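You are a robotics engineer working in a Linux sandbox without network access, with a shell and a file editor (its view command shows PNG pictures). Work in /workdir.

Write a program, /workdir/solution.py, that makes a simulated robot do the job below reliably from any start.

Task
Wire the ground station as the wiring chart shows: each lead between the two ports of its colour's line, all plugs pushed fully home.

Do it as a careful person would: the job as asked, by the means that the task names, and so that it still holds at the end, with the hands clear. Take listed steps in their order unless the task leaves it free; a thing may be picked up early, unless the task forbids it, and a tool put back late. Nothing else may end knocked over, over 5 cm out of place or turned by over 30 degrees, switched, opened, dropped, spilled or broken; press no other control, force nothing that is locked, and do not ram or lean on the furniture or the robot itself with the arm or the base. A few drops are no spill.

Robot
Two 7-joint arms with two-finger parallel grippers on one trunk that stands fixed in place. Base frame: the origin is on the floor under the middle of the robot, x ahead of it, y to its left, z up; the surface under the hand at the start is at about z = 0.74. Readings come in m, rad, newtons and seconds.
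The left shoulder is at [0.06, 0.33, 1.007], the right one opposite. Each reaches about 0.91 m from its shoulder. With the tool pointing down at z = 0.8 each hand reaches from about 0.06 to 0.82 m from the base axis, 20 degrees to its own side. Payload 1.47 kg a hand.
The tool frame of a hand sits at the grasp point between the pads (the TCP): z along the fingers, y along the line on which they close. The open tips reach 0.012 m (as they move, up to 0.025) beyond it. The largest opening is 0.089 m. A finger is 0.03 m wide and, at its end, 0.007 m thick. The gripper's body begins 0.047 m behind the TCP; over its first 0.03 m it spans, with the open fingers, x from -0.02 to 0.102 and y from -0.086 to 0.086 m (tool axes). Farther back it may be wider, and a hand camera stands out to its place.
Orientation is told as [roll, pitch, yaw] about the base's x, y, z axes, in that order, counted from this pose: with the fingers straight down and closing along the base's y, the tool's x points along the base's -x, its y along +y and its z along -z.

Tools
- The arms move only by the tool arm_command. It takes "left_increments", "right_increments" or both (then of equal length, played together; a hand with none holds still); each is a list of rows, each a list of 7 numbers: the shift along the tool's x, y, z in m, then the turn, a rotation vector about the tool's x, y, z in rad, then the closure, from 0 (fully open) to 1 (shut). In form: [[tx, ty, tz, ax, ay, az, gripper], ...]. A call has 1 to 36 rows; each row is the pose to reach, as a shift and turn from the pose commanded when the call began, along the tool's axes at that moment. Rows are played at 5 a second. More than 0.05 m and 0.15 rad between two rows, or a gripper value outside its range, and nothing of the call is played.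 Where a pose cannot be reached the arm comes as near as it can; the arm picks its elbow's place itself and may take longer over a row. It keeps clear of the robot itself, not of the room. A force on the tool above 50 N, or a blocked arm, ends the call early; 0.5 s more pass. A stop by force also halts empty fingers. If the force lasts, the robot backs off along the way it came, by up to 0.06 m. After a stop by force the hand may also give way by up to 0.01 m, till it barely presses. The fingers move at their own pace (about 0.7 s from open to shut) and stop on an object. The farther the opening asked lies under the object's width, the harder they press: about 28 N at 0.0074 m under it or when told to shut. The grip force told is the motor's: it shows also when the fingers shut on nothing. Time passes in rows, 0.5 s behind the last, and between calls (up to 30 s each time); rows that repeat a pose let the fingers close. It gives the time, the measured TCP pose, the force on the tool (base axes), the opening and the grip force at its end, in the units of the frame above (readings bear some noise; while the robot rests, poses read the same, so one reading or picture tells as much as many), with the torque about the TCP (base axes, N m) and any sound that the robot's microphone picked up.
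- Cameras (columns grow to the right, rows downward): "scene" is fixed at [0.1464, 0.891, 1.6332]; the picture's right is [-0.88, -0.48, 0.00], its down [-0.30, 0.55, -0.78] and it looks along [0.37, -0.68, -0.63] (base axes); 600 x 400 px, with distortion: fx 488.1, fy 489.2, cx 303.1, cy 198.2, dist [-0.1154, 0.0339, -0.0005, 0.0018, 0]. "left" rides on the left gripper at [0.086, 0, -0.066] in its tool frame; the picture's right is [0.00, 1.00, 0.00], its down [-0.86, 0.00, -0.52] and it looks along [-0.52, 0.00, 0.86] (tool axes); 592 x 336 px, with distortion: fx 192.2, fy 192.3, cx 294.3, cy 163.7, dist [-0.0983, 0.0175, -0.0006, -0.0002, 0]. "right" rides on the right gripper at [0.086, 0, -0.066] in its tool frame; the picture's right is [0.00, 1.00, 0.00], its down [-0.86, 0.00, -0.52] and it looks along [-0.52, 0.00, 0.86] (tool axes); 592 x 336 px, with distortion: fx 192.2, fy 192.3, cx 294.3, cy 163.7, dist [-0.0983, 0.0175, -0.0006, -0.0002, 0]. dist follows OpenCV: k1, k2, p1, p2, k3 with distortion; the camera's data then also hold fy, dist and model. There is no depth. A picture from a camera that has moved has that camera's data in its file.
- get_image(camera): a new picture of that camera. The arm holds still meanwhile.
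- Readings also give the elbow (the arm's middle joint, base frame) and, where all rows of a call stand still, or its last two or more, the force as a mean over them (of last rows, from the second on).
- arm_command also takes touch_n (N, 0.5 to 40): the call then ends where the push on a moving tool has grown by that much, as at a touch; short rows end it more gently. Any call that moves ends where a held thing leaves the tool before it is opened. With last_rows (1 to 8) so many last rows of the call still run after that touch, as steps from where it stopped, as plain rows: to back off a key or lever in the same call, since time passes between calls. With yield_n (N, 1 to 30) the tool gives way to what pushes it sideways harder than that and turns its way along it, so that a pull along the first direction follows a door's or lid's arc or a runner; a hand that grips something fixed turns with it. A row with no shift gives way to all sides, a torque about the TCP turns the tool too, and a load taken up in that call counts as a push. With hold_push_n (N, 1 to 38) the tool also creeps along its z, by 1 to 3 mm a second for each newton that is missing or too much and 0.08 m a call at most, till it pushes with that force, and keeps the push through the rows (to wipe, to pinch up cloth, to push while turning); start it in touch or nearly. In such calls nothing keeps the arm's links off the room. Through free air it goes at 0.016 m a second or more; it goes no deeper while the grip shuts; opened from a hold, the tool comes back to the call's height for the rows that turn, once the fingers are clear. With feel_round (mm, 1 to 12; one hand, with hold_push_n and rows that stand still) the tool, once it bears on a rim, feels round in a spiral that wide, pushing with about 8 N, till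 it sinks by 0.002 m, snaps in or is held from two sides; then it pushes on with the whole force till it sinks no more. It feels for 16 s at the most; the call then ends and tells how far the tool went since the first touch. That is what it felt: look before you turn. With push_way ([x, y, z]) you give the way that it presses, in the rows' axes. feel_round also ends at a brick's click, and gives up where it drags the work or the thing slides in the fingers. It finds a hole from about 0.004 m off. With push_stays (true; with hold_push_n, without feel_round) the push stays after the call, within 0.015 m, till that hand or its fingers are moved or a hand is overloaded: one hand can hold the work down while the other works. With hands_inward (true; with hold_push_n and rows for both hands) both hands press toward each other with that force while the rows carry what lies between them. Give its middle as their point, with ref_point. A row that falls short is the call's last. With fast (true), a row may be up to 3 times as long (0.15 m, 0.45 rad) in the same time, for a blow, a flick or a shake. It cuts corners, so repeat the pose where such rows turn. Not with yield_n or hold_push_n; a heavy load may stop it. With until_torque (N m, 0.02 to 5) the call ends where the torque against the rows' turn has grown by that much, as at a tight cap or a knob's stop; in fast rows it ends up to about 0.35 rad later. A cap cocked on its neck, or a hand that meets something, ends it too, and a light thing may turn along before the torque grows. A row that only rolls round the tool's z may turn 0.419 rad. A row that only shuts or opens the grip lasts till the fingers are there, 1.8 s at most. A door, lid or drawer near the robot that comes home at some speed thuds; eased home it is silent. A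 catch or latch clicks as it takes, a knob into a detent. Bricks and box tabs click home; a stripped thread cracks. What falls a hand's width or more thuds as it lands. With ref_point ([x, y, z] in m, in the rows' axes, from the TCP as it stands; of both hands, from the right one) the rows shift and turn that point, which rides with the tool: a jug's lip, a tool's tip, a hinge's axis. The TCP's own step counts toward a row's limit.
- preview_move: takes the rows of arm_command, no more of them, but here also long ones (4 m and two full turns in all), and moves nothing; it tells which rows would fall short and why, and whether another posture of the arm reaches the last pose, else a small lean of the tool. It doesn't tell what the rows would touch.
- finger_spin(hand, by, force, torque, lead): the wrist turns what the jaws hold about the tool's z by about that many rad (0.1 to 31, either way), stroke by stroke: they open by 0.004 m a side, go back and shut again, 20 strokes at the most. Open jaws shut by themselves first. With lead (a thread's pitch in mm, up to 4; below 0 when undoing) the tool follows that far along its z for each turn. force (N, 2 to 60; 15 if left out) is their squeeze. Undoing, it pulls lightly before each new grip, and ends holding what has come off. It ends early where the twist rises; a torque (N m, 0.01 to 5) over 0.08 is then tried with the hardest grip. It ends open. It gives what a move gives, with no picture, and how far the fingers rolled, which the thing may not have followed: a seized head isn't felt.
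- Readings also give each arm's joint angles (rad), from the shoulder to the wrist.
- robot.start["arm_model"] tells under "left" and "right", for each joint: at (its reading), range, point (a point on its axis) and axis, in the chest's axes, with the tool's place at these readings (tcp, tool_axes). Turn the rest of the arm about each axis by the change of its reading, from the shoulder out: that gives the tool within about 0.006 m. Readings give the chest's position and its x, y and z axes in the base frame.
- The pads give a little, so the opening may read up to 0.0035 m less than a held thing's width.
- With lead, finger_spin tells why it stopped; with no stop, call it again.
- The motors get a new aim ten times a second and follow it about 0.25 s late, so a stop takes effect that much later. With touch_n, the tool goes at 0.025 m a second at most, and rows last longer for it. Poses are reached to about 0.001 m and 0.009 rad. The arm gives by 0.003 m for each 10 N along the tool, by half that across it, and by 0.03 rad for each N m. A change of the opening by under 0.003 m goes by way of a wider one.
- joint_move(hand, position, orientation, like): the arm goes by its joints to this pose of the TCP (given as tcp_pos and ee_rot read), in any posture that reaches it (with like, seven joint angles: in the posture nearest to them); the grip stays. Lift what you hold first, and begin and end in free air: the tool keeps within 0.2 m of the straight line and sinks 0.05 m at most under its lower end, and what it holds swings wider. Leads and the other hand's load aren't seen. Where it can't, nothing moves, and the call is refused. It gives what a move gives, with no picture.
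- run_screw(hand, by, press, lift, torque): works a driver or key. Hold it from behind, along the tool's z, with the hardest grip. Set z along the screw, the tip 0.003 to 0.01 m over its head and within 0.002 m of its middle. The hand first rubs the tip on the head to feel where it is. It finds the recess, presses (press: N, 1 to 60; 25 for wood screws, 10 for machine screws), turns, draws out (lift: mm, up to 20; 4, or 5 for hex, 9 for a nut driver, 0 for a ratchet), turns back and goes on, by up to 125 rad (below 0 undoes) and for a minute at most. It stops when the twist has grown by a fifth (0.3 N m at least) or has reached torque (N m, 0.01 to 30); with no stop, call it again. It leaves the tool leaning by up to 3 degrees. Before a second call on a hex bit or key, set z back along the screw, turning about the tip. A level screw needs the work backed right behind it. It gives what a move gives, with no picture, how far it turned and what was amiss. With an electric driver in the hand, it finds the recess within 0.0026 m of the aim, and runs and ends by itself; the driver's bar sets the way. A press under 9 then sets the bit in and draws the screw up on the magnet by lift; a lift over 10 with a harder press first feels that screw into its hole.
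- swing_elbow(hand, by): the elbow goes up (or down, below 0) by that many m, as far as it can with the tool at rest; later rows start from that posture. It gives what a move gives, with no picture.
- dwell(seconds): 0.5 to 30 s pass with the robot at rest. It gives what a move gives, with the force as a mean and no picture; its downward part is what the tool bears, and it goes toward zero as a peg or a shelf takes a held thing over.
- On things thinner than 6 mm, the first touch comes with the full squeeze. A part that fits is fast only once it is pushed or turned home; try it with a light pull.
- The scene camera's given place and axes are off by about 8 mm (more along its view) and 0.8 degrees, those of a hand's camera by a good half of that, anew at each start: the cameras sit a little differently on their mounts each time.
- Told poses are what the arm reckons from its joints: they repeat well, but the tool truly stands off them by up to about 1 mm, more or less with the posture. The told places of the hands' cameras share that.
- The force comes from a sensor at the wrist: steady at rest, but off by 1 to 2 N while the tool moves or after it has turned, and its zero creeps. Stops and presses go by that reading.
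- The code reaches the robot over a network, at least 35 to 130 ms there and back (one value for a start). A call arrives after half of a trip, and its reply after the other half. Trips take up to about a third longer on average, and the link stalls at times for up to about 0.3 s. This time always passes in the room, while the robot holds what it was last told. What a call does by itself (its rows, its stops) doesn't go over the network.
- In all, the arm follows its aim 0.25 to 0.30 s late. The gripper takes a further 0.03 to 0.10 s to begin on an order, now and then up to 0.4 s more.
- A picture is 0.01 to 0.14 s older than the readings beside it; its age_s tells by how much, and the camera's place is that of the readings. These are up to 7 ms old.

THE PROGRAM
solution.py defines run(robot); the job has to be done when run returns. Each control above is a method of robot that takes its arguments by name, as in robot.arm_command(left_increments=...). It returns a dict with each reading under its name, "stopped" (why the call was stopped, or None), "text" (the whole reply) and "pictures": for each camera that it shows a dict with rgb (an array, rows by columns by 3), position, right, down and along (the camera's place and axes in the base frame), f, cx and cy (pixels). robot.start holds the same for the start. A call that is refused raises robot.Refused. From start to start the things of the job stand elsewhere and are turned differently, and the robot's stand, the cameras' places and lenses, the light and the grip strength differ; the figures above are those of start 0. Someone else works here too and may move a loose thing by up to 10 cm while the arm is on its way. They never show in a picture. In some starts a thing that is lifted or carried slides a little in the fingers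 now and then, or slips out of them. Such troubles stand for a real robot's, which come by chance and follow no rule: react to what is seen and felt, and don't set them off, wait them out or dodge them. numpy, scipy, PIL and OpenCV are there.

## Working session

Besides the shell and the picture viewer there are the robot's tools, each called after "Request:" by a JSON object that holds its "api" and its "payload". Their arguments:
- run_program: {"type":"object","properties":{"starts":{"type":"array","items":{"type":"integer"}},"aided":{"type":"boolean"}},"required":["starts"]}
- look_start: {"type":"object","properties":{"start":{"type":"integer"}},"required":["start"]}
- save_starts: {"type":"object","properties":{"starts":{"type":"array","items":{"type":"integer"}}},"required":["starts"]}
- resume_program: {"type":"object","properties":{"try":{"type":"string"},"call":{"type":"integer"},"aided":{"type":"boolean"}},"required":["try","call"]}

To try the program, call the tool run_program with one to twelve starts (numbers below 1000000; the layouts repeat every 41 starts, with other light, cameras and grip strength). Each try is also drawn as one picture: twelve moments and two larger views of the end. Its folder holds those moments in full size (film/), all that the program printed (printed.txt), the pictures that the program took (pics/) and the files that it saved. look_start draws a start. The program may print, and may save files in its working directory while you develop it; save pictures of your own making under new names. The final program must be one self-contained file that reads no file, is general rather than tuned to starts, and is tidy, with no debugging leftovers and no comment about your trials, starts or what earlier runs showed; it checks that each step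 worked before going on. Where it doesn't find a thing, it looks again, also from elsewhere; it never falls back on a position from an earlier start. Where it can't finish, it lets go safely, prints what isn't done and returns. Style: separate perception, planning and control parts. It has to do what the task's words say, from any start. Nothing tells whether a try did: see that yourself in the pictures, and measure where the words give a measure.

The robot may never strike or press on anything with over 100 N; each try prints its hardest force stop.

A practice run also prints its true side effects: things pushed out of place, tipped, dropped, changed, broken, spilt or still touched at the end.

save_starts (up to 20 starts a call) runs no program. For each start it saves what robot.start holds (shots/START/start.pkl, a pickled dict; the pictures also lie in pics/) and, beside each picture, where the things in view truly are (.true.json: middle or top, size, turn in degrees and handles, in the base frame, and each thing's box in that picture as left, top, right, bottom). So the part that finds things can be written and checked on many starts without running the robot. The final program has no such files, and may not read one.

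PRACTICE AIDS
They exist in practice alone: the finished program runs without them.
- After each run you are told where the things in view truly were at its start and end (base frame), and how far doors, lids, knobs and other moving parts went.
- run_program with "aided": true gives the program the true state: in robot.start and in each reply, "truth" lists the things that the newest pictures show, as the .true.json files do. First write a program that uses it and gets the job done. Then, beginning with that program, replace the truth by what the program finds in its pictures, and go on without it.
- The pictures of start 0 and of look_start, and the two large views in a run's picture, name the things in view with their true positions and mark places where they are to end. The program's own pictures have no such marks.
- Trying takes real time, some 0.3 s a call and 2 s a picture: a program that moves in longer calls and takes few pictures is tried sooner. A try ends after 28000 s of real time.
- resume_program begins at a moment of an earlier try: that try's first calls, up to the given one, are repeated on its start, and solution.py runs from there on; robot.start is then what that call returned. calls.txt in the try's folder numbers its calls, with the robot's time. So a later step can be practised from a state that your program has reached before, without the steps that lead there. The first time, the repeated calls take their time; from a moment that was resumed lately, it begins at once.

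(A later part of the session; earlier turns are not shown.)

View /workdir/v/a.png

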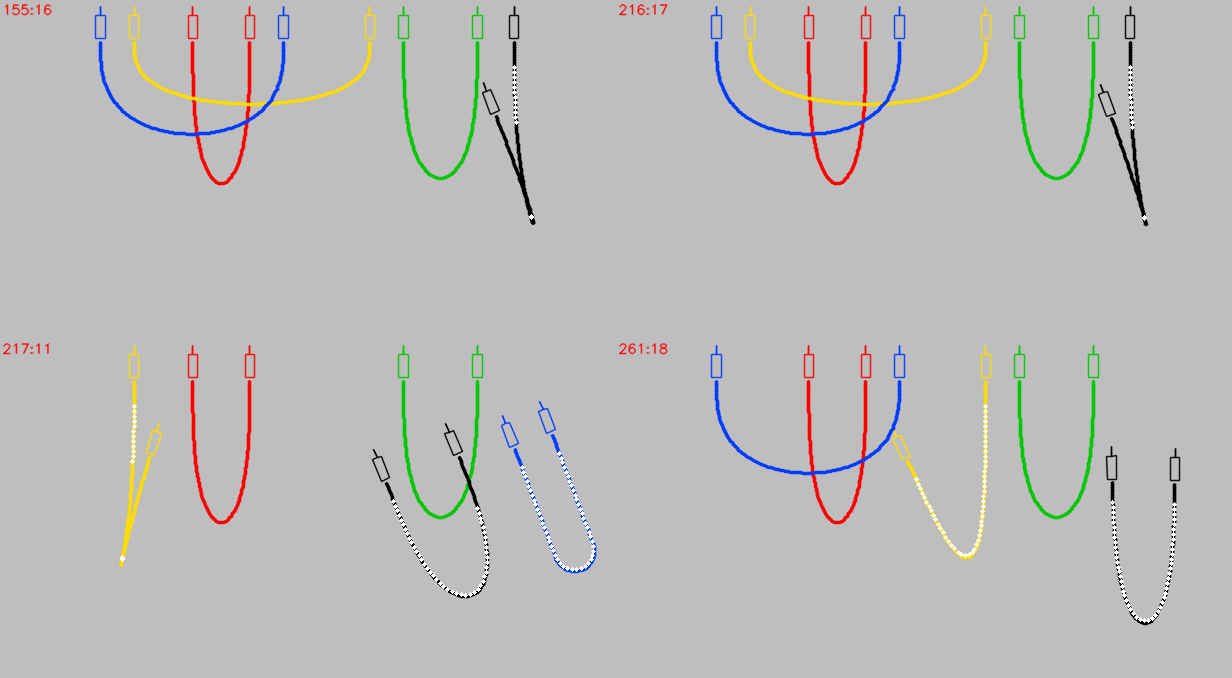

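```bash
cd /workdir && ls && wc -l src/*.py && cat src/45_order.py
```

```text
brief.sh
build.sh
cal_17_left.pkl
cal_17_right.pkl
cal_3_left.pkl
cal_3_right.pkl
cal_4_left.pkl
cal_4_right.pkl
dev.py
devwrap.py
ed.py
exp1.py
exp2.py
exp3.py
exp4.py
exp5.py
exp6.py
exp7.py
jl.py
lib0.py
lint.py
mkres.py
mont.py
ov.py
pics
runs
scenes.py
shots
show.py
sim.py
simq.py
simv.py
solution.py
src
src_v1
src_v2
src_v3
start0
t1.py
t10.py
t11.py
t12.py
t13.py
t14.py
t15.py
t16.py
t17.py
t2.py
t3.py
t4.py
t5.py
t6.py
t7.py
t8.py
t9.py
v
v1.py
   40 src/00_head.py
  153 src/10_geometry.py
  103 src/20_ports.py
   42 src/25_chart.py
  197 src/30_leads.py
  168 src/35_cables.py
  231 src/40_grasps.py
  222 src/45_order.py
  159 src/50_arms.py
   85 src/60_looking.py
  148 src/70_handling.py
  146 src/80_job.py
 1694 total
# ============================================================================ planning: order of work

PLUG_POINTS = [0, 1, 2, 3, -4, -3, -2, -1]
BEND_POINTS = [19, 20, 21]
SPOTS = [pose([x, y, 0], yaw) for x in (-0.328, -0.305, -0.28) for y in np.arange(-0.28, 0.281, 0.02)
         for yaw in (0, 0.4, -0.4) if abs(y + 0.2 * np.sin(yaw)) < 0.281]
NUDGE, ANOTHER_SHIFT, NEVER = 1.0, 1.7, 100.0


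@dataclass
class Step:
    """Either shifts a lead to the spot with this number or puts a plug in the port at seat."""
    lead: Lead
    spot: int = None
    plug: Plug = None
    seat: int = None


def outline(left, right, cable):
    """Points along a lead, from the pin of its left plug to that of its right one."""
    spine = np.linspace(0.02, -0.013, 4)
    return np.r_[left.along(spine), resampled(cable, 33), right.along(spine[::-1])]


def loop_outline(left, right):
    """The outline that a lead takes between two plugs which head the same way."""
    share = np.linspace(0, 1, 40)[:, None]
    cables = [left.tail + (right.tail - left.tail) * share ** 2 * (3 - 2 * share)
              - 4 * depth * share * (1 - share) * heading(left.pose[3]) for depth in np.arange(0.03, 0.2, 0.005)]
    return outline(left, right, min(cables, key=lambda cable: abs(run_along(cable)[-1] - CABLE_LENGTH)))


def left_to_right(lead):
    """A lead's plugs and line in the order that leaves its loop untwisted; the line's ends stand for unseen plugs."""
    line = lead.line
    plugs = lead.plugs + [Plug(pose(line[end], bearing(line[end] - line[inner]))) for end, inner in ((0, 5), (-1, -6))
                          ][len(lead.plugs):]
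    in_order = plugs[0].seat == 0 if lead.seats else winding(line) > 0
    return (plugs, line) if in_order else (plugs[::-1], line[::-1])


class Gaps:
    """Looks up how far points lie from each of many outlines, seen from above."""
    CELL, CORNER, SHAPE = 0.005, -0.5, (101, 201)

    def __init__(self, outlines):
        self.fields = []
        for points in outlines:
            empty = cv2.polylines(np.ones(self.SHAPE, np.uint8), [self._cells(points)[:, ::-1]], False, 0)
            self.fields.append(cv2.distanceTransform(empty, cv2.DIST_L2, 5).ravel() * self.CELL)

    def _cells(self, points):
        return np.round((points[..., :2] - self.CORNER) / self.CELL).astype(np.int32)

    def __call__(self, groups):
        """For each group of points and each outline, the least gap."""
        cells = np.ravel_multi_index(np.moveaxis(self._cells(groups), -1, 0), self.SHAPE, "clip")
        return np.transpose([field[cells].min(1) for field in self.fields])


class Agenda:
    """Chooses the next step, so that no lead has to be pulled out from under another one.

    It rehearses every order of wiring, with the shifts that the order needs. A berth is a number for a
    way that a lead can lie: first the spots, then the leads as they lie now, then their plugged loops.
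    Costs are counted in shifts; toil holds what earlier attempts at (colour, "shift" or "plug") add.
    """

    def __init__(self, leads, frame, toil):
        self.leads, self.frame, self.toil = {lead.colour: lead for lead in leads}, frame, toil
        self.now = {colour: len(SPOTS) + number for number, colour in enumerate(self.leads)}
        self.wired = {colour: berth + len(leads) for colour, berth in self.now.items()}
        laid = [Plug(pose([0.183, side * 0.044, BODY_WIDTH / 2])) for side in (1, -1)]
        self.plugs = [[Plug(pose(Frame(spot[:3], spot[3]).to_base(plug.pose[:3]), spot[3])) for plug in laid]
                      for spot in SPOTS] + [left_to_right(lead)[0] for lead in leads]
        laid = loop_outline(*laid)
        lying = [outline(*plugs, line) for plugs, line in map(left_to_right, leads)]
        loops = [now if len(lead.seats) == 2 else loop_outline(*(Plug(pose(port - 0.015 * AHEAD)) for port in lead.ports))
                 for lead, now in zip(leads, lying)]
        outlines = np.array([Frame(spot[:3], spot[3]).to_base(laid) for spot in SPOTS] + lying)
        gaps = Gaps([*outlines, *loops])
        self.aside = outlines[:, PLUG_POINTS, 1].mean(1)
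        self.touch = ramp(gaps(outlines), 0.03, 0.005)
        self.crowding = ramp(gaps(outlines[:, PLUG_POINTS]), 0.045, 0.015)
        self.bend_crowding = ramp(gaps(outlines[:, BEND_POINTS]), 0.032, 0.01)
        self.sweep = {lead.colour: ramp(gaps(np.hstack([outlines + share * (loop - outlines)
                                                        for share in (0.25, 0.5, 0.75)])), 0.02, 0.005)
                      for lead, loop in zip(leads, loops)}
        self.pickable = np.array([[[abs(plug.pose[3]) < 1.3 and within_reach(frame, hand, plug_grasp(plug.pose))
                                    for hand in HANDS] for plug in plugs] for plugs in self.plugs])
        self.wiring = {lead.colour: self._wiring_costs(lead) for lead in leads}
        self.hindrances = {colour: set().union(*(hindrances(plug, lead, leads) for plug in self.plugs[self.now[colour]]))
                           for colour, lead in self.leads.items()}
        self.handling = np.array([self._spot_costs(spot) for spot in SPOTS]
                                 + [self._lift_costs(lead, leads) for lead in leads])
        self.handling_alone = {lead.colour: self._lift_costs(lead, [other for other in leads if other.seats])
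                               for lead in leads}
        self.barred = {colour: np.zeros(len(SPOTS)) for colour in self.leads}
        self.refusals = Counter()

    def _spot_costs(self, spot):
        """For each hand, what it costs to lay a lead at a spot or to lift it from there."""
        path = laying_path(CableGrasp(spot[:3], spot[3]), 1, spot)
        return [0.2 * abs(spot[3]) + 4 * abs(spot[0] + 0.305)
                + NEVER * (not all(within_reach(self.frame, hand, tool) for tool in path[:2] + path[-1:])) for hand in HANDS]

    def _lift_costs(self, lead, leads):
        """For each hand, what it costs to lift a lead from among these leads, if need be after a nudge."""
        grasps = [] if lead.seats else cable_grasps(lead, leads)
        costs = [next((grasp.cost for grasp in grasps if can_lift(self.frame, hand, lead, grasp)), NEVER)
                 for hand in HANDS]
        if min(costs) < NEVER:
            return costs
        return [next((NUDGE + 4 * grasp.offset for grasp in grasps if within_reach(self.frame, hand, grasp.tool(1))),
                     NEVER) for hand in HANDS]

    def _wiring_costs(self, lead):
        """For each berth, what it costs to wire the lead from there, beginning at the left or the right port."""
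        poses = np.array([[plug.pose for plug in plugs] for plugs in self.plugs])
        at_ports = [[within_reach(self.frame, hand, plug_grasp(pose(port))) for hand in HANDS] for port in lead.ports]
        unreachable = ~(self.pickable & at_ports).any(2).all(1)
        twisted = poses[:, 0, 1] < poses[:, 1, 1]
        waiting = poses[:, ::-1, :3] - (lead.ports - 0.04 * AHEAD)
        drag = ((length(waiting) - 0.16).clip(0) / 0.1) ** 2
        crossing = 3 * ramp(waiting[..., 1] * [1, -1], -0.04, 0.0)
        inner_first = 0.15 * (np.abs(lead.ports[:, 1]) > np.abs(lead.ports[::-1, 1]))
        return drag + crossing + inner_first + (5 * unreachable + 3 * twisted + 0.2 * (poses[..., 3] ** 2).sum(1))[:, None]

    def _shift(self, colour, order, berths, steps, waiting=()):
        """Rehearses shifting a lead, after those that lie on it, to the spot that suits the order; gives the cost."""
        cost = 0
        for other in self._on_top(colour, berths):
            if other in waiting or colour in self._on_top(other, berths):
                cost += 0.3
            elif min(self._lifting(other, berths)) >= NEVER:
                cost += 2.5
            elif other in self._on_top(colour, berths):
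                cost += self._shift(other, order, berths, steps, (*waiting, colour))
        lifting = self._lifting(colour, berths)
        before = order[:order.index(colour)]
        finished = [self.wired[other] for other in self.leads if other not in order[len(before):]]
        del berths[colour]
        staying = self.wiring[colour].min(1) + 1.5 * self.crowding[:, finished + list(berths.values())].sum(1)
        moving_on = (ANOTHER_SHIFT + 2 * np.abs(self.aside - self.leads[colour].ports[:, 1].mean())
                     + 4 * self.bend_crowding[:, list(berths.values())].sum(1))
        in_the_way = self.touch[:, [self.wired[other] for other in before]]
        outlook = np.minimum(staying + 4 * in_the_way.sum(1), moving_on) + 6 * in_the_way[:, :1].sum(1)
        effort = (1 + self.toil[colour, "shift"] + (self.handling + lifting).min(1)
                  + 0.15 * self.touch[:, finished].sum(1))
        for other, berth in berths.items():
            effort = (effort + self.touch[:, berth] * (10 if other in waiting else 1) + self.bend_crowding[:, berth]
                      + 0.5 * (self.crowding[:, berth] + self.crowding[berth, :len(effort)]))
            outlook = outlook + 1.5 * self.touch[:, berth] * (other in before)
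        berths[colour] = int(((effort + outlook)[:len(SPOTS)] + self.barred[colour]).argmin())
        steps.append(Step(self.leads[colour], spot=berths[colour]))
        return cost + effort[berths[colour]] + self.barred[colour][berths[colour]]

    def _lifting(self, colour, berths):
        """For each hand, what it costs to lift a lead from its berth; it is easier once its neighbours are gone."""
        berth = berths[colour]
        neighbours = [self.now[other] for other in berths if other != colour and berths[other] == self.now[other]]
        alone = berth == self.now[colour] and not self.touch[berth, neighbours].any()
        return self.handling_alone[colour] if alone else self.handling[berth]

    def _on_top(self, colour, berths):
        """The unwired leads that lie on this one; berths lists the leads in the order in which they were laid."""
        later = list(berths)[list(berths).index(colour) + 1:]
        return [other for other, berth in berths.items() if (
            other in later and self.touch[berths[colour], berth] > 0.8 if berth < len(SPOTS)
            else berths[colour] == self.now[colour] and other in self.leads[colour].beneath)]

    def _trouble(self, colour, berths):
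        """What it costs to wire a lead from its berth, as the others lie."""
        berth = berths[colour]
        others = [berths[other] for other in berths if other != colour]
        cost = 6 * self.touch[others, self.wired[colour]].sum() + 1.2 * self.sweep[colour][berth, others].sum()
        if self.leads[colour].seats:
            return cost + self.toil[colour, "plug"]
        cost += self.wiring[colour][berth].min() + 3 * len(self._on_top(colour, berths))
        finished = set(self.leads) - set(berths)
        if berth < len(SPOTS):
            return cost + 1.5 * self.crowding[berth, others + [self.wired[other] for other in finished]].sum()
        gone = {other for other in berths if berths[other] != self.now[other]}
        return cost + self.toil[colour, "plug"] + 8 * len(self.hindrances[colour] - gone)

    def _rehearse(self, order):
        """The cost and the steps of wiring the leads in this order; trouble counts more the sooner it comes."""
        berths, steps, cost = {colour: self.now[colour] for colour in order}, [], 0
        while order:
            colour = order[0]
            options = [(self._trouble(colour, berths), 0, berths, [])]
            for other in order if len(steps) < 20 else ():
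                if options[0][0] > 1 and (other == colour or self._in_the_way(other, colour, berths)):
                    after, shifts = dict(berths), []
                    effort = self._shift(other, order, after, shifts)
                    options.append((effort + self._trouble(colour, after), effort, after, shifts))
            trouble, effort, berths, shifts = min(options, key=lambda option: option[0])
            cost, steps = cost + (effort if shifts else trouble * (1 + 0.04 * len(order))), steps + shifts
            if not shifts:
                lead, berth = self.leads[colour], berths.pop(colour)
                seat = 1 - lead.seats[0] if lead.seats else int(self.wiring[colour][berth].argmin())
                steps.append(Step(lead, plug=self.plugs[berth][seat], seat=seat))
                order = order[1:]
                cost += 3 * sum(bool(self.leads[other].seats) for other in order)
        return cost, steps

    def _in_the_way(self, other, colour, berths):
        return (self.touch[berths[other], self.wired[colour]] + self.sweep[colour][berths[colour], berths[other]]
                + self.crowding[berths[colour], berths[other]] > 0 or other in self._on_top(colour, berths))

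    def next_step(self):
        unfinished = [colour for colour, lead in self.leads.items() if len(lead.seats) < 2]
        cost, steps = min(map(self._rehearse, permutations(unfinished)),
                          key=lambda rehearsal: rehearsal[0] + self.refusals[rehearsal[1][0].lead.colour] ** 2 / 4)
        print("AGENDA", round(cost, 2), *[f"{s.lead.colour}:" + (f"seat{s.seat}" if s.spot is None else "(%.3f,%.2f,%.1f)" % tuple(SPOTS[s.spot][[0, 1, 3]])) for s in steps])  #DEV
        return steps[0]

    def bar(self, step):
        """Steers away from a step that turned out to be beyond reach."""
        self.refusals[step.lead.colour] += 1
        if step.spot is not None:
            self.barred[step.lead.colour] += 3 * (length(np.array(SPOTS) - SPOTS[step.spot]) < 0.022)
```

```bash
cd /workdir && cat src/80_job.py && cat build.sh && cat ed.py
```

```text
# ============================================================================ control: the job

MOST_ROUNDS = 40


class Job:
    """Looks, takes one step, and looks again, until all plugs are home."""

    def __init__(self, arms):
        self.arms = arms
        self.wiring = {}
        self.seats = {colour: set() for colour in COLOURS}
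        self.pressed = set()
        self.toil = Counter()
        self.setbacks = 0

    def work(self):
        self.arms.come_home()
        self.wiring = read_chart(self.arms, survey_ports(self.arms))
        for number in range(MOST_ROUNDS):
            leads = self.look(number)
            if not self.undone():
                return
            try:
                if any(len(lead.seats) < 2 for lead in leads):
                    self.pressed.clear()
                    self.take_step(leads)
                else:
                    self.press_all()
                self.setbacks = 0
            except Setback as setback:
                print(f"Setback: {setback}.")
                self.setbacks += 1
                self.let_go()

    def undone(self):
        return [f"the {colour} lead's {side} plug is not " + ("pressed home" if seat in self.seats[colour] else "plugged in")
                for colour in COLOURS for seat, side in enumerate(HANDS) if (colour, seat) not in self.pressed]

    def let_go(self):
        for hand in HANDS:
            if self.arms.closure[hand] == 1:
                set_down(self.arms, hand)

    def look(self, number):
        """The leads as they lie; where one is not seen whole, it also looks from other places."""
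        self.arms.come_home()
        sights = []
        for offset in np.array([0.0, 0.045]) - 0.015 * (number % 3):
            sights += overview(self.arms, offset)
            leads = find_leads(sights, self.wiring, self.seats)
            SEEN(self, number, leads)  #DEV
            if sum(lead.seen_whole for lead in leads) == len(COLOURS):
                break
        for lead in leads:
            self.seats[lead.colour] = set(lead.seats)
        self.pressed = {(colour, seat) for colour, seat in self.pressed if seat in self.seats[colour]}
        return leads

    def take_step(self, leads):
        """Takes the first step of the agenda that turns out to be possible."""
        agenda = Agenda(leads, self.arms.frame, self.toil)
        for refusals in range(8):
            step = agenda.next_step()
            ways = self.ways_to_plug(step, leads) if step.spot is None else self.ways_to_shift(step, leads, refusals)
            if any(way(step, leads) for way in ways):
                return
            agenda.bar(step)
        raise Setback("no step is within reach")

    def ways_to_shift(self, step, leads, refusals):
        """A lead is nudged where it cannot be lifted, and now and then where lifting it keeps failing."""
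        lead = step.lead
        self.toil[lead.colour, "shift"] += 0.1
        if self.setbacks % 3 == 2:
            return self.nudge, self.shift
        liftable = any(can_lift(self.arms.frame, hand, lead, grasp)
                       for grasp in cable_grasps(lead, leads) for hand in HANDS)
        return (self.shift,) if liftable and refusals < 3 else (self.shift, self.nudge)

    def ways_to_plug(self, step, leads):
        """A second plug that is hemmed in is freed first; every third attempt goes about it the other way round."""
        lead = step.lead
        self.toil[lead.colour, "plug"] += 1
        hemmed_in = bool(hindrances(step.plug, lead, leads)) != (self.toil[lead.colour, "plug"] % 3 == 0)
        if lead.seats:
            return (self.free, self.plug) if hemmed_in else (self.plug, self.free)
        return () if hemmed_in else (self.plug,)

    def shift(self, step, leads):
        options = shift_options(self.arms.frame, step.lead, leads, SPOTS[step.spot])
        moved = move_cable(self.arms, step.lead, options, self.setbacks)
        if moved:
            self.toil[step.lead.colour, "plug"] = 0
        return moved

    def nudge(self, step, leads):
        return move_cable(self.arms, step.lead, nudge_options(self.arms.frame, step.lead, leads), self.setbacks)

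    def free(self, step, leads):
        options = freeing_options(self.arms.frame, step.lead, leads, step.plug, step.seat)
        return move_cable(self.arms, step.lead, options, self.setbacks)

    def plug(self, step, leads):
        lead = step.lead
        plugged = ("place" not in hindrances(step.plug, lead, leads)
                   and plug_in(self.arms, lead.colour, step.plug, lead.ports[step.seat], self.setbacks))
        if plugged:
            self.seats[lead.colour].add(step.seat)
            self.toil[lead.colour, "plug"] = 0
        return plugged

    def press_all(self):
        """Presses each plug once more, since a tug on its cable may have drawn it out a little."""
        arms = self.arms
        ends = [(colour, seat) for colour in COLOURS for seat in self.seats[colour] if (colour, seat) not in self.pressed]
        hand = None
        for colour, seat in sorted(ends, key=lambda end: self.wiring[end[0]][end[1], 1]):
            port = self.wiring[colour][seat]
            tool = plug_grasp(pose(port - 0.015 * AHEAD))
            path = [shifted(tool, 0.05 * UP - 0.01 * AHEAD), tool]
            hands = nearest_hands(arms.frame, port)
            if hand != hands[0] or not arms.can_reach(hand, path):
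                if hand:
                    arms.play({hand: [shifted(arms.aim[hand], 0.04 * UP - 0.07 * AHEAD)]})
                path.insert(0, shifted(tool, 0.08 * UP - 0.07 * AHEAD))
                choice = arms.choose([Option(hand, path) for hand in hands])
                if not choice:
                    raise Setback("a port is beyond reach")
                hand = choice.hand
            arms.move(hand, path[:-1])
            SEATED(arms, hand, colour, port)  #DEV
            if any(press_home(arms, hand, port) < 0.0015 for _ in range(3)):
                self.pressed.add((colour, seat))
            SEATED(arms, hand, colour, port)  #DEV


def run(robot):
    job = Job(Arms(robot))
    try:
        job.work()
    except (Setback, robot.Refused) as setback:
        print(f"Stopped: {setback}.")
    job.let_go()
    job.arms.come_home()
    print("Not done: " + "; ".join(job.undone()) + "." if job.undone() else "All leads are wired as the chart shows.")
#!/bin/bash
# usage: build.sh [extra files]
cd /workdir
python3 - "$@" <<'PY'
import sys,glob,re
parts=[open(f).read().rstrip('\n') for f in sorted(glob.glob('src/*.py'))]
s='\n\n\n'.join(parts)+'\n'
if len(sys.argv)==1: s=re.sub(r'(?m)^.*#DEV\n','',s)
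for f in sys.argv[1:]: s+=open(f).read()
open('solution.py','w').write(s); compile(s,'solution.py','exec')
PY
def sub(f,a,b,cnt=1):
    s=open(f).read(); assert s.count(a)>=1,(f,a); open(f,'w').write(s.replace(a,b) if cnt==0 else s.replace(a,b,cnt))
def between(f,a,b,new):
    s=open(f).read(); i=s.index(a); j=s.index(b,i) if b else len(s); open(f,'w').write(s[:i]+new+s[j:])
import glob
S={f.split('/')[1][:2]:f for f in glob.glob('src/*.py')}
```

```bash
cd /workdir && cat src/00_head.py src/10_geometry.py src/20_ports.py src/25_chart.py
```

```text
"""Wires the ground station: reads the chart, then plugs each lead into the ports of its colour.

Once the ports are found, all places are told in the station's frame: its origin lies on the table
under the middle of the row of ports, x points into the ports, y to the left and z up.
"""

from collections import Counter
from dataclasses import dataclass, field
from itertools import combinations, permutations, product

import cv2
import numpy as np
from scipy.ndimage import gaussian_filter1d, median_filter
from scipy.optimize import least_squares
from scipy.signal import find_peaks
from scipy.sparse import coo_matrix
from scipy.sparse.csgraph import connected_components, dijkstra
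from scipy.spatial import cKDTree
from scipy.spatial.transform import Rotation

# The equipment, in metres.
TOLD_TABLE = 0.74
MAT_DEPTH, MAT_HALF_WIDTH = 0.33, 0.33
PORT_COUNT, PORT_HEIGHT = 10, 0.034
RING_RADIUS, HOLE_RADIUS = 0.008, 0.0038
CHART_DISTANCE = 0.24
BODY_LENGTH, BODY_WIDTH = 0.030, 0.012
CABLE_LENGTH, CABLE_RADIUS = 0.386, 0.002
COLOURS = ("red", "yellow", "green", "blue", "black")
HUES = {"red": -0.02, "yellow": 0.98, "green": 2.34, "blue": -2.41}
SATURATIONS = {"red": 0.56, "yellow": 0.57, "green": 0.47, "blue": 0.52}
PIN_LENGTH = {"red": 0.010, "blue": 0.010, "black": 0.010, "yellow": 0.014, "green": 0.014}

# The robot.
HANDS = ("left", "right")
SIDE = {"left": 1.0, "right": -1.0}
OTHER = {"left": "right", "right": "left"}
SHOULDER = np.array([0.06, 0.33, 1.007])
FULL_OPENING, WORK_OPENING, NARROW_OPENING = 0.0888, 0.023, 0.012
FINGER_REACH, FINGER_HALF_WIDTH, FINGER_THICKNESS = 0.0255, 0.015, 0.007
# ============================================================================ geometry

AHEAD, LEFT, UP = np.eye(3)
FINGERS_DOWN = np.diag([-1.0, 1.0, -1.0])


def length(vectors):
    return np.linalg.norm(vectors, axis=-1)


def unit(vectors):
    return vectors / np.maximum(length(vectors), 1e-12)[..., None]


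def wrapped(angle):
    return (angle + np.pi) % (2 * np.pi) - np.pi


def ramp(value, none, full):
    return np.clip((value - none) / (full - none), 0, 1)


def heading(yaw):
    return np.array([np.cos(yaw), np.sin(yaw), 0.0])


def bearing(vector):
    return np.arctan2(vector[1], vector[0])


def attitude(angles):
    """The axes, as columns, of something turned by [yaw, tilt, roll]; tilt raises its front."""
    return Rotation.from_euler("ZYX", np.asarray(angles) * [1, -1, 1]).as_matrix()


def pose(position, yaw=0.0, tilt=0.0, roll=0.0):
    """A pose. A tool's fingers point down and, by tilt, ahead along yaw."""
    return np.array([*position, yaw, tilt, roll], float)


def tool_axes(tool):
    return attitude(tool[..., 3:]) @ FINGERS_DOWN


def shifted(tool, shift):
    return tool + np.r_[shift, 0, 0, 0]


def at_height(tool, height):
    return shifted(tool, (height - tool[2]) * UP)


def held_back(tool, distance):
    """The pose, drawn back if it is nearer to the ports than that."""
    return shifted(tool, min(0, -distance - tool[0]) * AHEAD)


def pose_carrying(offset, point, yaw, tilt):
    """The tool pose that brings the point at offset (tool axes) to point."""
    tool = pose(point, yaw, tilt)
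    return shifted(tool, -tool_axes(tool) @ offset)


def nearest_pose(poses, tool):
    return length((np.array(poses) - tool) * [1, 1, 1, 0.05, 0.05, 0.05]).argmin()


def distances(points, others):
    """How far each point lies from the nearest of the others."""
    return cKDTree(others).query(points)[0] if len(others) else np.full(np.shape(points)[:-1], np.inf)


def run_along(line):
    return np.r_[0, np.cumsum(length(np.diff(line, axis=0)))]


def resampled(line, count):
    """So many points, evenly spaced along a line through the given ones."""
    run = run_along(line)
    return np.column_stack([np.interp(np.linspace(0, run[-1], count), run, axis) for axis in np.transpose(line)])


def main_direction(points):
    return np.linalg.svd(points - points.mean(0), full_matrices=False)[2][0]


class Frame:
    """A level frame, given by its origin and yaw in the robot's base frame."""

    def __init__(self, origin=(0, 0, 0), yaw=0.0):
        self.origin, self.yaw, self.axes = np.array(origin, float), yaw, attitude([yaw, 0, 0])

    def to_base(self, points):
        return self.origin + np.asarray(points) @ self.axes.T

    def from_base(self, points):
        return (np.asarray(points) - self.origin) @ self.axes


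class View:
    """A hand camera's picture; mount is the camera's offset (shift, turn) from its told place."""

    def __init__(self, picture, tool, frame, mount):
        self.rgb = np.asarray(picture["rgb"], np.float32)
        self.tool = tool
        self.focal = np.array([picture["f"], picture.get("fy", picture["f"])])
        self.centre = np.array([picture["cx"], picture["cy"]])
        self.dist = np.array(picture.get("dist", np.zeros(5)), float)
        axes = np.column_stack([picture["right"], picture["down"], picture["along"]])
        self.told_axes = frame.axes.T @ Rotation.from_matrix(axes).as_matrix()
        self.told_position = frame.from_base(picture["position"])
        self.remount(mount)

    def remount(self, mount):
        self.position = self.told_position + self.told_axes @ mount[:3]
        self.axes = self.told_axes @ Rotation.from_rotvec(mount[3:]).as_matrix()

    def _distorted(self, flat):
        k1, k2, p1, p2, k3 = self.dist
        x, y = flat[..., 0], flat[..., 1]
        r2 = x * x + y * y
        gain = 1 + r2 * (k1 + r2 * (k2 + r2 * k3))
        return np.stack([x * gain + 2 * p1 * x * y + p2 * (r2 + 2 * x * x),
                         y * gain + p1 * (r2 + 2 * y * y) + 2 * p2 * x * y], -1)

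    def project(self, points):
        local = (np.asarray(points) - self.position) @ self.axes
        flat = np.clip(local[..., :2] / np.maximum(local[..., 2:], 1e-6), -3, 3)
        return self._distorted(flat) * self.focal + self.centre

    def rays(self, pixels):
        seen = (np.asarray(pixels, float) - self.centre) / self.focal
        flat = seen.copy()
        for _ in range(20):
            flat += 0.9 * (seen - self._distorted(flat))
        return unit(np.concatenate([flat, np.ones_like(flat[..., :1])], -1) @ self.axes.T)

    def on_level(self, pixels, height):
        rays = self.rays(pixels)
        return self.position + rays * (height - self.position[2]) / np.minimum(rays[..., 2:], -1e-3)

    def pixel_size(self, points):
        return (points - self.position) @ self.axes[:, 2] / self.focal[0]

    def inside(self, pixels):
        return ((pixels >= 0) & (pixels <= np.array(self.rgb.shape[1::-1]) - 1)).all(-1)


def sample(image, pixels, outside=0.0):
    """The values of an image at an array of pixels, which has at least two axes besides the last."""
    table = pixels.reshape(len(pixels), -1, 2).astype(np.float32)
    values = cv2.remap(image, table, None, cv2.INTER_LINEAR, borderValue=[outside] * 4)
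    return values.reshape(pixels.shape[:-1] + image.shape[2:])
# ============================================================================ perception: ports


def ring_template(step):
    ticks = np.arange(-round(0.011 / step), round(0.011 / step) + 1) * step
    radius = np.hypot(*np.meshgrid(ticks, ticks))
    ring = ((radius > HOLE_RADIUS) & (radius < RING_RADIUS)).astype(np.float32)
    return cv2.GaussianBlur(ring, (0, 0), 0.0009 / step)


def ring_near(view, point):
    """The pixel of the ring's middle near point, seen on an upright plane; None if there is no ring."""
    step, slack = 0.00025, 16
    template = ring_template(step)
    ticks = np.arange(-(len(template) // 2) - slack, len(template) // 2 + slack + 1) * step
    across, up = np.meshgrid(ticks, ticks)
    pixels = view.project(point + across[..., None] * LEFT + up[..., None] * UP)
    if not view.inside(pixels).all():
        return None
    score = cv2.matchTemplate(sample(view.rgb.min(2), pixels), template, cv2.TM_CCOEFF_NORMED)
    row, column = np.unravel_index(score.argmax(), score.shape)
    if score[row, column] < 0.85 or min(row, column) == 0 or max(row, column) == 2 * slack:
        return None

    def summit(before, at, after):
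        return 0.5 * (before - after) / min(before - 2 * at + after, -1e-9)

    return view.project(point + (column - slack + summit(*score[row, column - 1:column + 2])) * step * LEFT
                        + (row - slack + summit(*score[row - 1:row + 2, column])) * step * UP)


def find_rings(view):
    """Rough places, in the base frame, of the white port rings that face the view."""
    step, level = 0.001, TOLD_TABLE + PORT_HEIGHT
    template = ring_template(step)
    half = len(template) // 2
    whiteness = view.rgb.min(2)
    found = []
    for distance in np.arange(0.1, 0.55, 0.012):
        y, z = np.meshgrid(np.arange(-0.85 * distance, 0.85 * distance, step), level + np.arange(-18, 19) * step)
        pixels = view.project(view.position * [1, 1, 0] + np.stack([np.full_like(y, distance), y, z], -1))
        score = cv2.matchTemplate(sample(whiteness, pixels), template, cv2.TM_CCOEFF_NORMED)
        whole = cv2.erode(view.inside(pixels).astype(np.uint8), np.ones(template.shape, np.uint8))
        peaks = (score > 0.85) & (score == cv2.dilate(score, np.ones((9, 9), np.uint8)))
        for row, column in np.argwhere(peaks & (whole[half:-half, half:-half] > 0)):
            found.append((score[row, column], pixels[row + half, column + half]))
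    kept = []
    for _, pixel in sorted(found, key=lambda item: -item[0]):
        if all(length(pixel - other) > 5 for other in kept):
            kept.append(pixel)
    return [view.on_level(pixel, level) for pixel in kept]


def ring_row(places, least):
    """The rings that were sighted at least so often, as a row from left to right."""
    if not places:
        return np.empty((0, 3))
    places = np.array(sorted(places, key=lambda place: -place[1]))
    places = places[np.abs(places[:, 0] - np.sort(places[:, 0])[len(places) // 2]) < 0.04]
    groups = np.split(places, np.nonzero(-np.diff(places[:, 1]) > 0.016)[0] + 1)
    return np.array([np.median(group, 0) for group in groups if len(group) >= least]).reshape(-1, 3)


def adjust_bundle(sightings, ports):
    """Fits both cameras' mounts and the ports to sightings: (hand, view, {port number: rough place})."""

    def unpacked(values):
        return dict(zip(HANDS, values[:12].reshape(2, 6))), values[12:].reshape(-1, 3)

    def misfit(values):
        mounts, row = unpacked(values)
        line = np.polyval(np.polyfit(row[:, 1], row[:, 0], 1), row[:, 1])
        errors = [values[:12] * 25, (row[:, 0] - line) * 1000, (row[:, 2] - row[:, 2].mean()) * 1000]
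        for hand, view, pixels in measured:
            view.remount(mounts[hand])
            errors.append((view.project(row[list(pixels)]) - np.reshape(list(pixels.values()), (-1, 2))).ravel())
        return np.concatenate(errors)

    measured = []
    for hand, view, places in sightings:
        pixels = {number: ring_near(view, place) for number, place in places.items()}
        measured.append((hand, view, {number: pixel for number, pixel in pixels.items() if pixel is not None}))
    values = least_squares(misfit, np.r_[np.zeros(12), ports.ravel()], x_scale=0.001, loss="soft_l1",
                           f_scale=0.4, max_nfev=40).x
    return *unpacked(values), np.median(np.abs(misfit(values)))


def measure_ports(rings):
    """The cameras' mounts and the ports, from (hand, view, rough ring places) of many views; or None."""
    ports = ring_row([place for _, _, places in rings for place in places], 2)
    if len(ports) != PORT_COUNT:
        return None
    sightings = [(hand, view, {number: place for place in places for number, port in enumerate(ports)
                               if length((place - port) * [0.4, 1, 1]) < 0.016}) for hand, view, places in rings]
    _, ports, _ = adjust_bundle(sightings, ports)
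    mounts, ports, error = adjust_bundle([(hand, view, dict(enumerate(ports))) for hand, view, _ in rings], ports)
    print("bundle error", error)  #DEV
    return (mounts, ports) if error < 0.3 else None


def station_frame(ports):
    middle = (ports[0] + ports[-1]) / 2
    return Frame([*middle[:2], np.median(ports[:, 2]) - PORT_HEIGHT], bearing(ports[0] - ports[-1]) - np.pi / 2)
# ============================================================================ perception: chart


def hue_and_saturation(rgb):
    red, green, blue = np.moveaxis(rgb, -1, 0)
    a, b = red - (green + blue) / 2, 0.866 * (green - blue)
    return np.arctan2(b, a), np.hypot(a, b) / np.maximum(rgb.max(-1), 1e-3)


def ink_colour(shade):
    """The colour of a line, from its shade relative to the paper."""
    hue, saturation = hue_and_saturation(shade)
    if saturation * shade.max() < 0.2 * (1 - shade.min()):
        return "black"
    return min(HUES, key=lambda colour: abs(wrapped(hue - HUES[colour])))


def chart_readings(view, ports):
    """The ports' colours, once for each level cut through the chart that crosses all ten lines."""
    step = 0.001
    y, z = np.meshgrid(np.arange(0.4, -0.4, -step), np.arange(0.08, 0.30, step))
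    pixels = view.project(np.stack([np.full_like(y, CHART_DISTANCE), y, z], -1))
    sheet = cv2.GaussianBlur(sample(view.rgb, pixels), (0, 0), sigmaX=0.8, sigmaY=2.0)
    shade = sheet / np.maximum(cv2.morphologyEx(sheet, cv2.MORPH_CLOSE, np.ones((1, 19), np.uint8)), 1)
    readings = []
    for row in shade:
        lines, _ = find_peaks(1 - row.min(1), height=0.11, prominence=0.09, distance=9)
        colours = [ink_colour(row[line]) for line in lines]
        for first in range(len(lines) - PORT_COUNT + 1):
            span = slice(first, first + PORT_COUNT)
            misfit = np.polyval(np.polyfit(lines[span], ports[:, 1], 2), lines[span]) - ports[:, 1]
            if np.abs(misfit).max() < 0.005 and all(colours[span].count(colour) == 2 for colour in COLOURS):
                readings.append(tuple(colours[span]))
    return readings


def agreed_wiring(readings):
    """The reading that nearly all cuts agree on, or None."""
    for wiring, count in Counter(readings).most_common(1):
        if count >= max(10, 0.8 * len(readings)):
            return wiring
    return None
```

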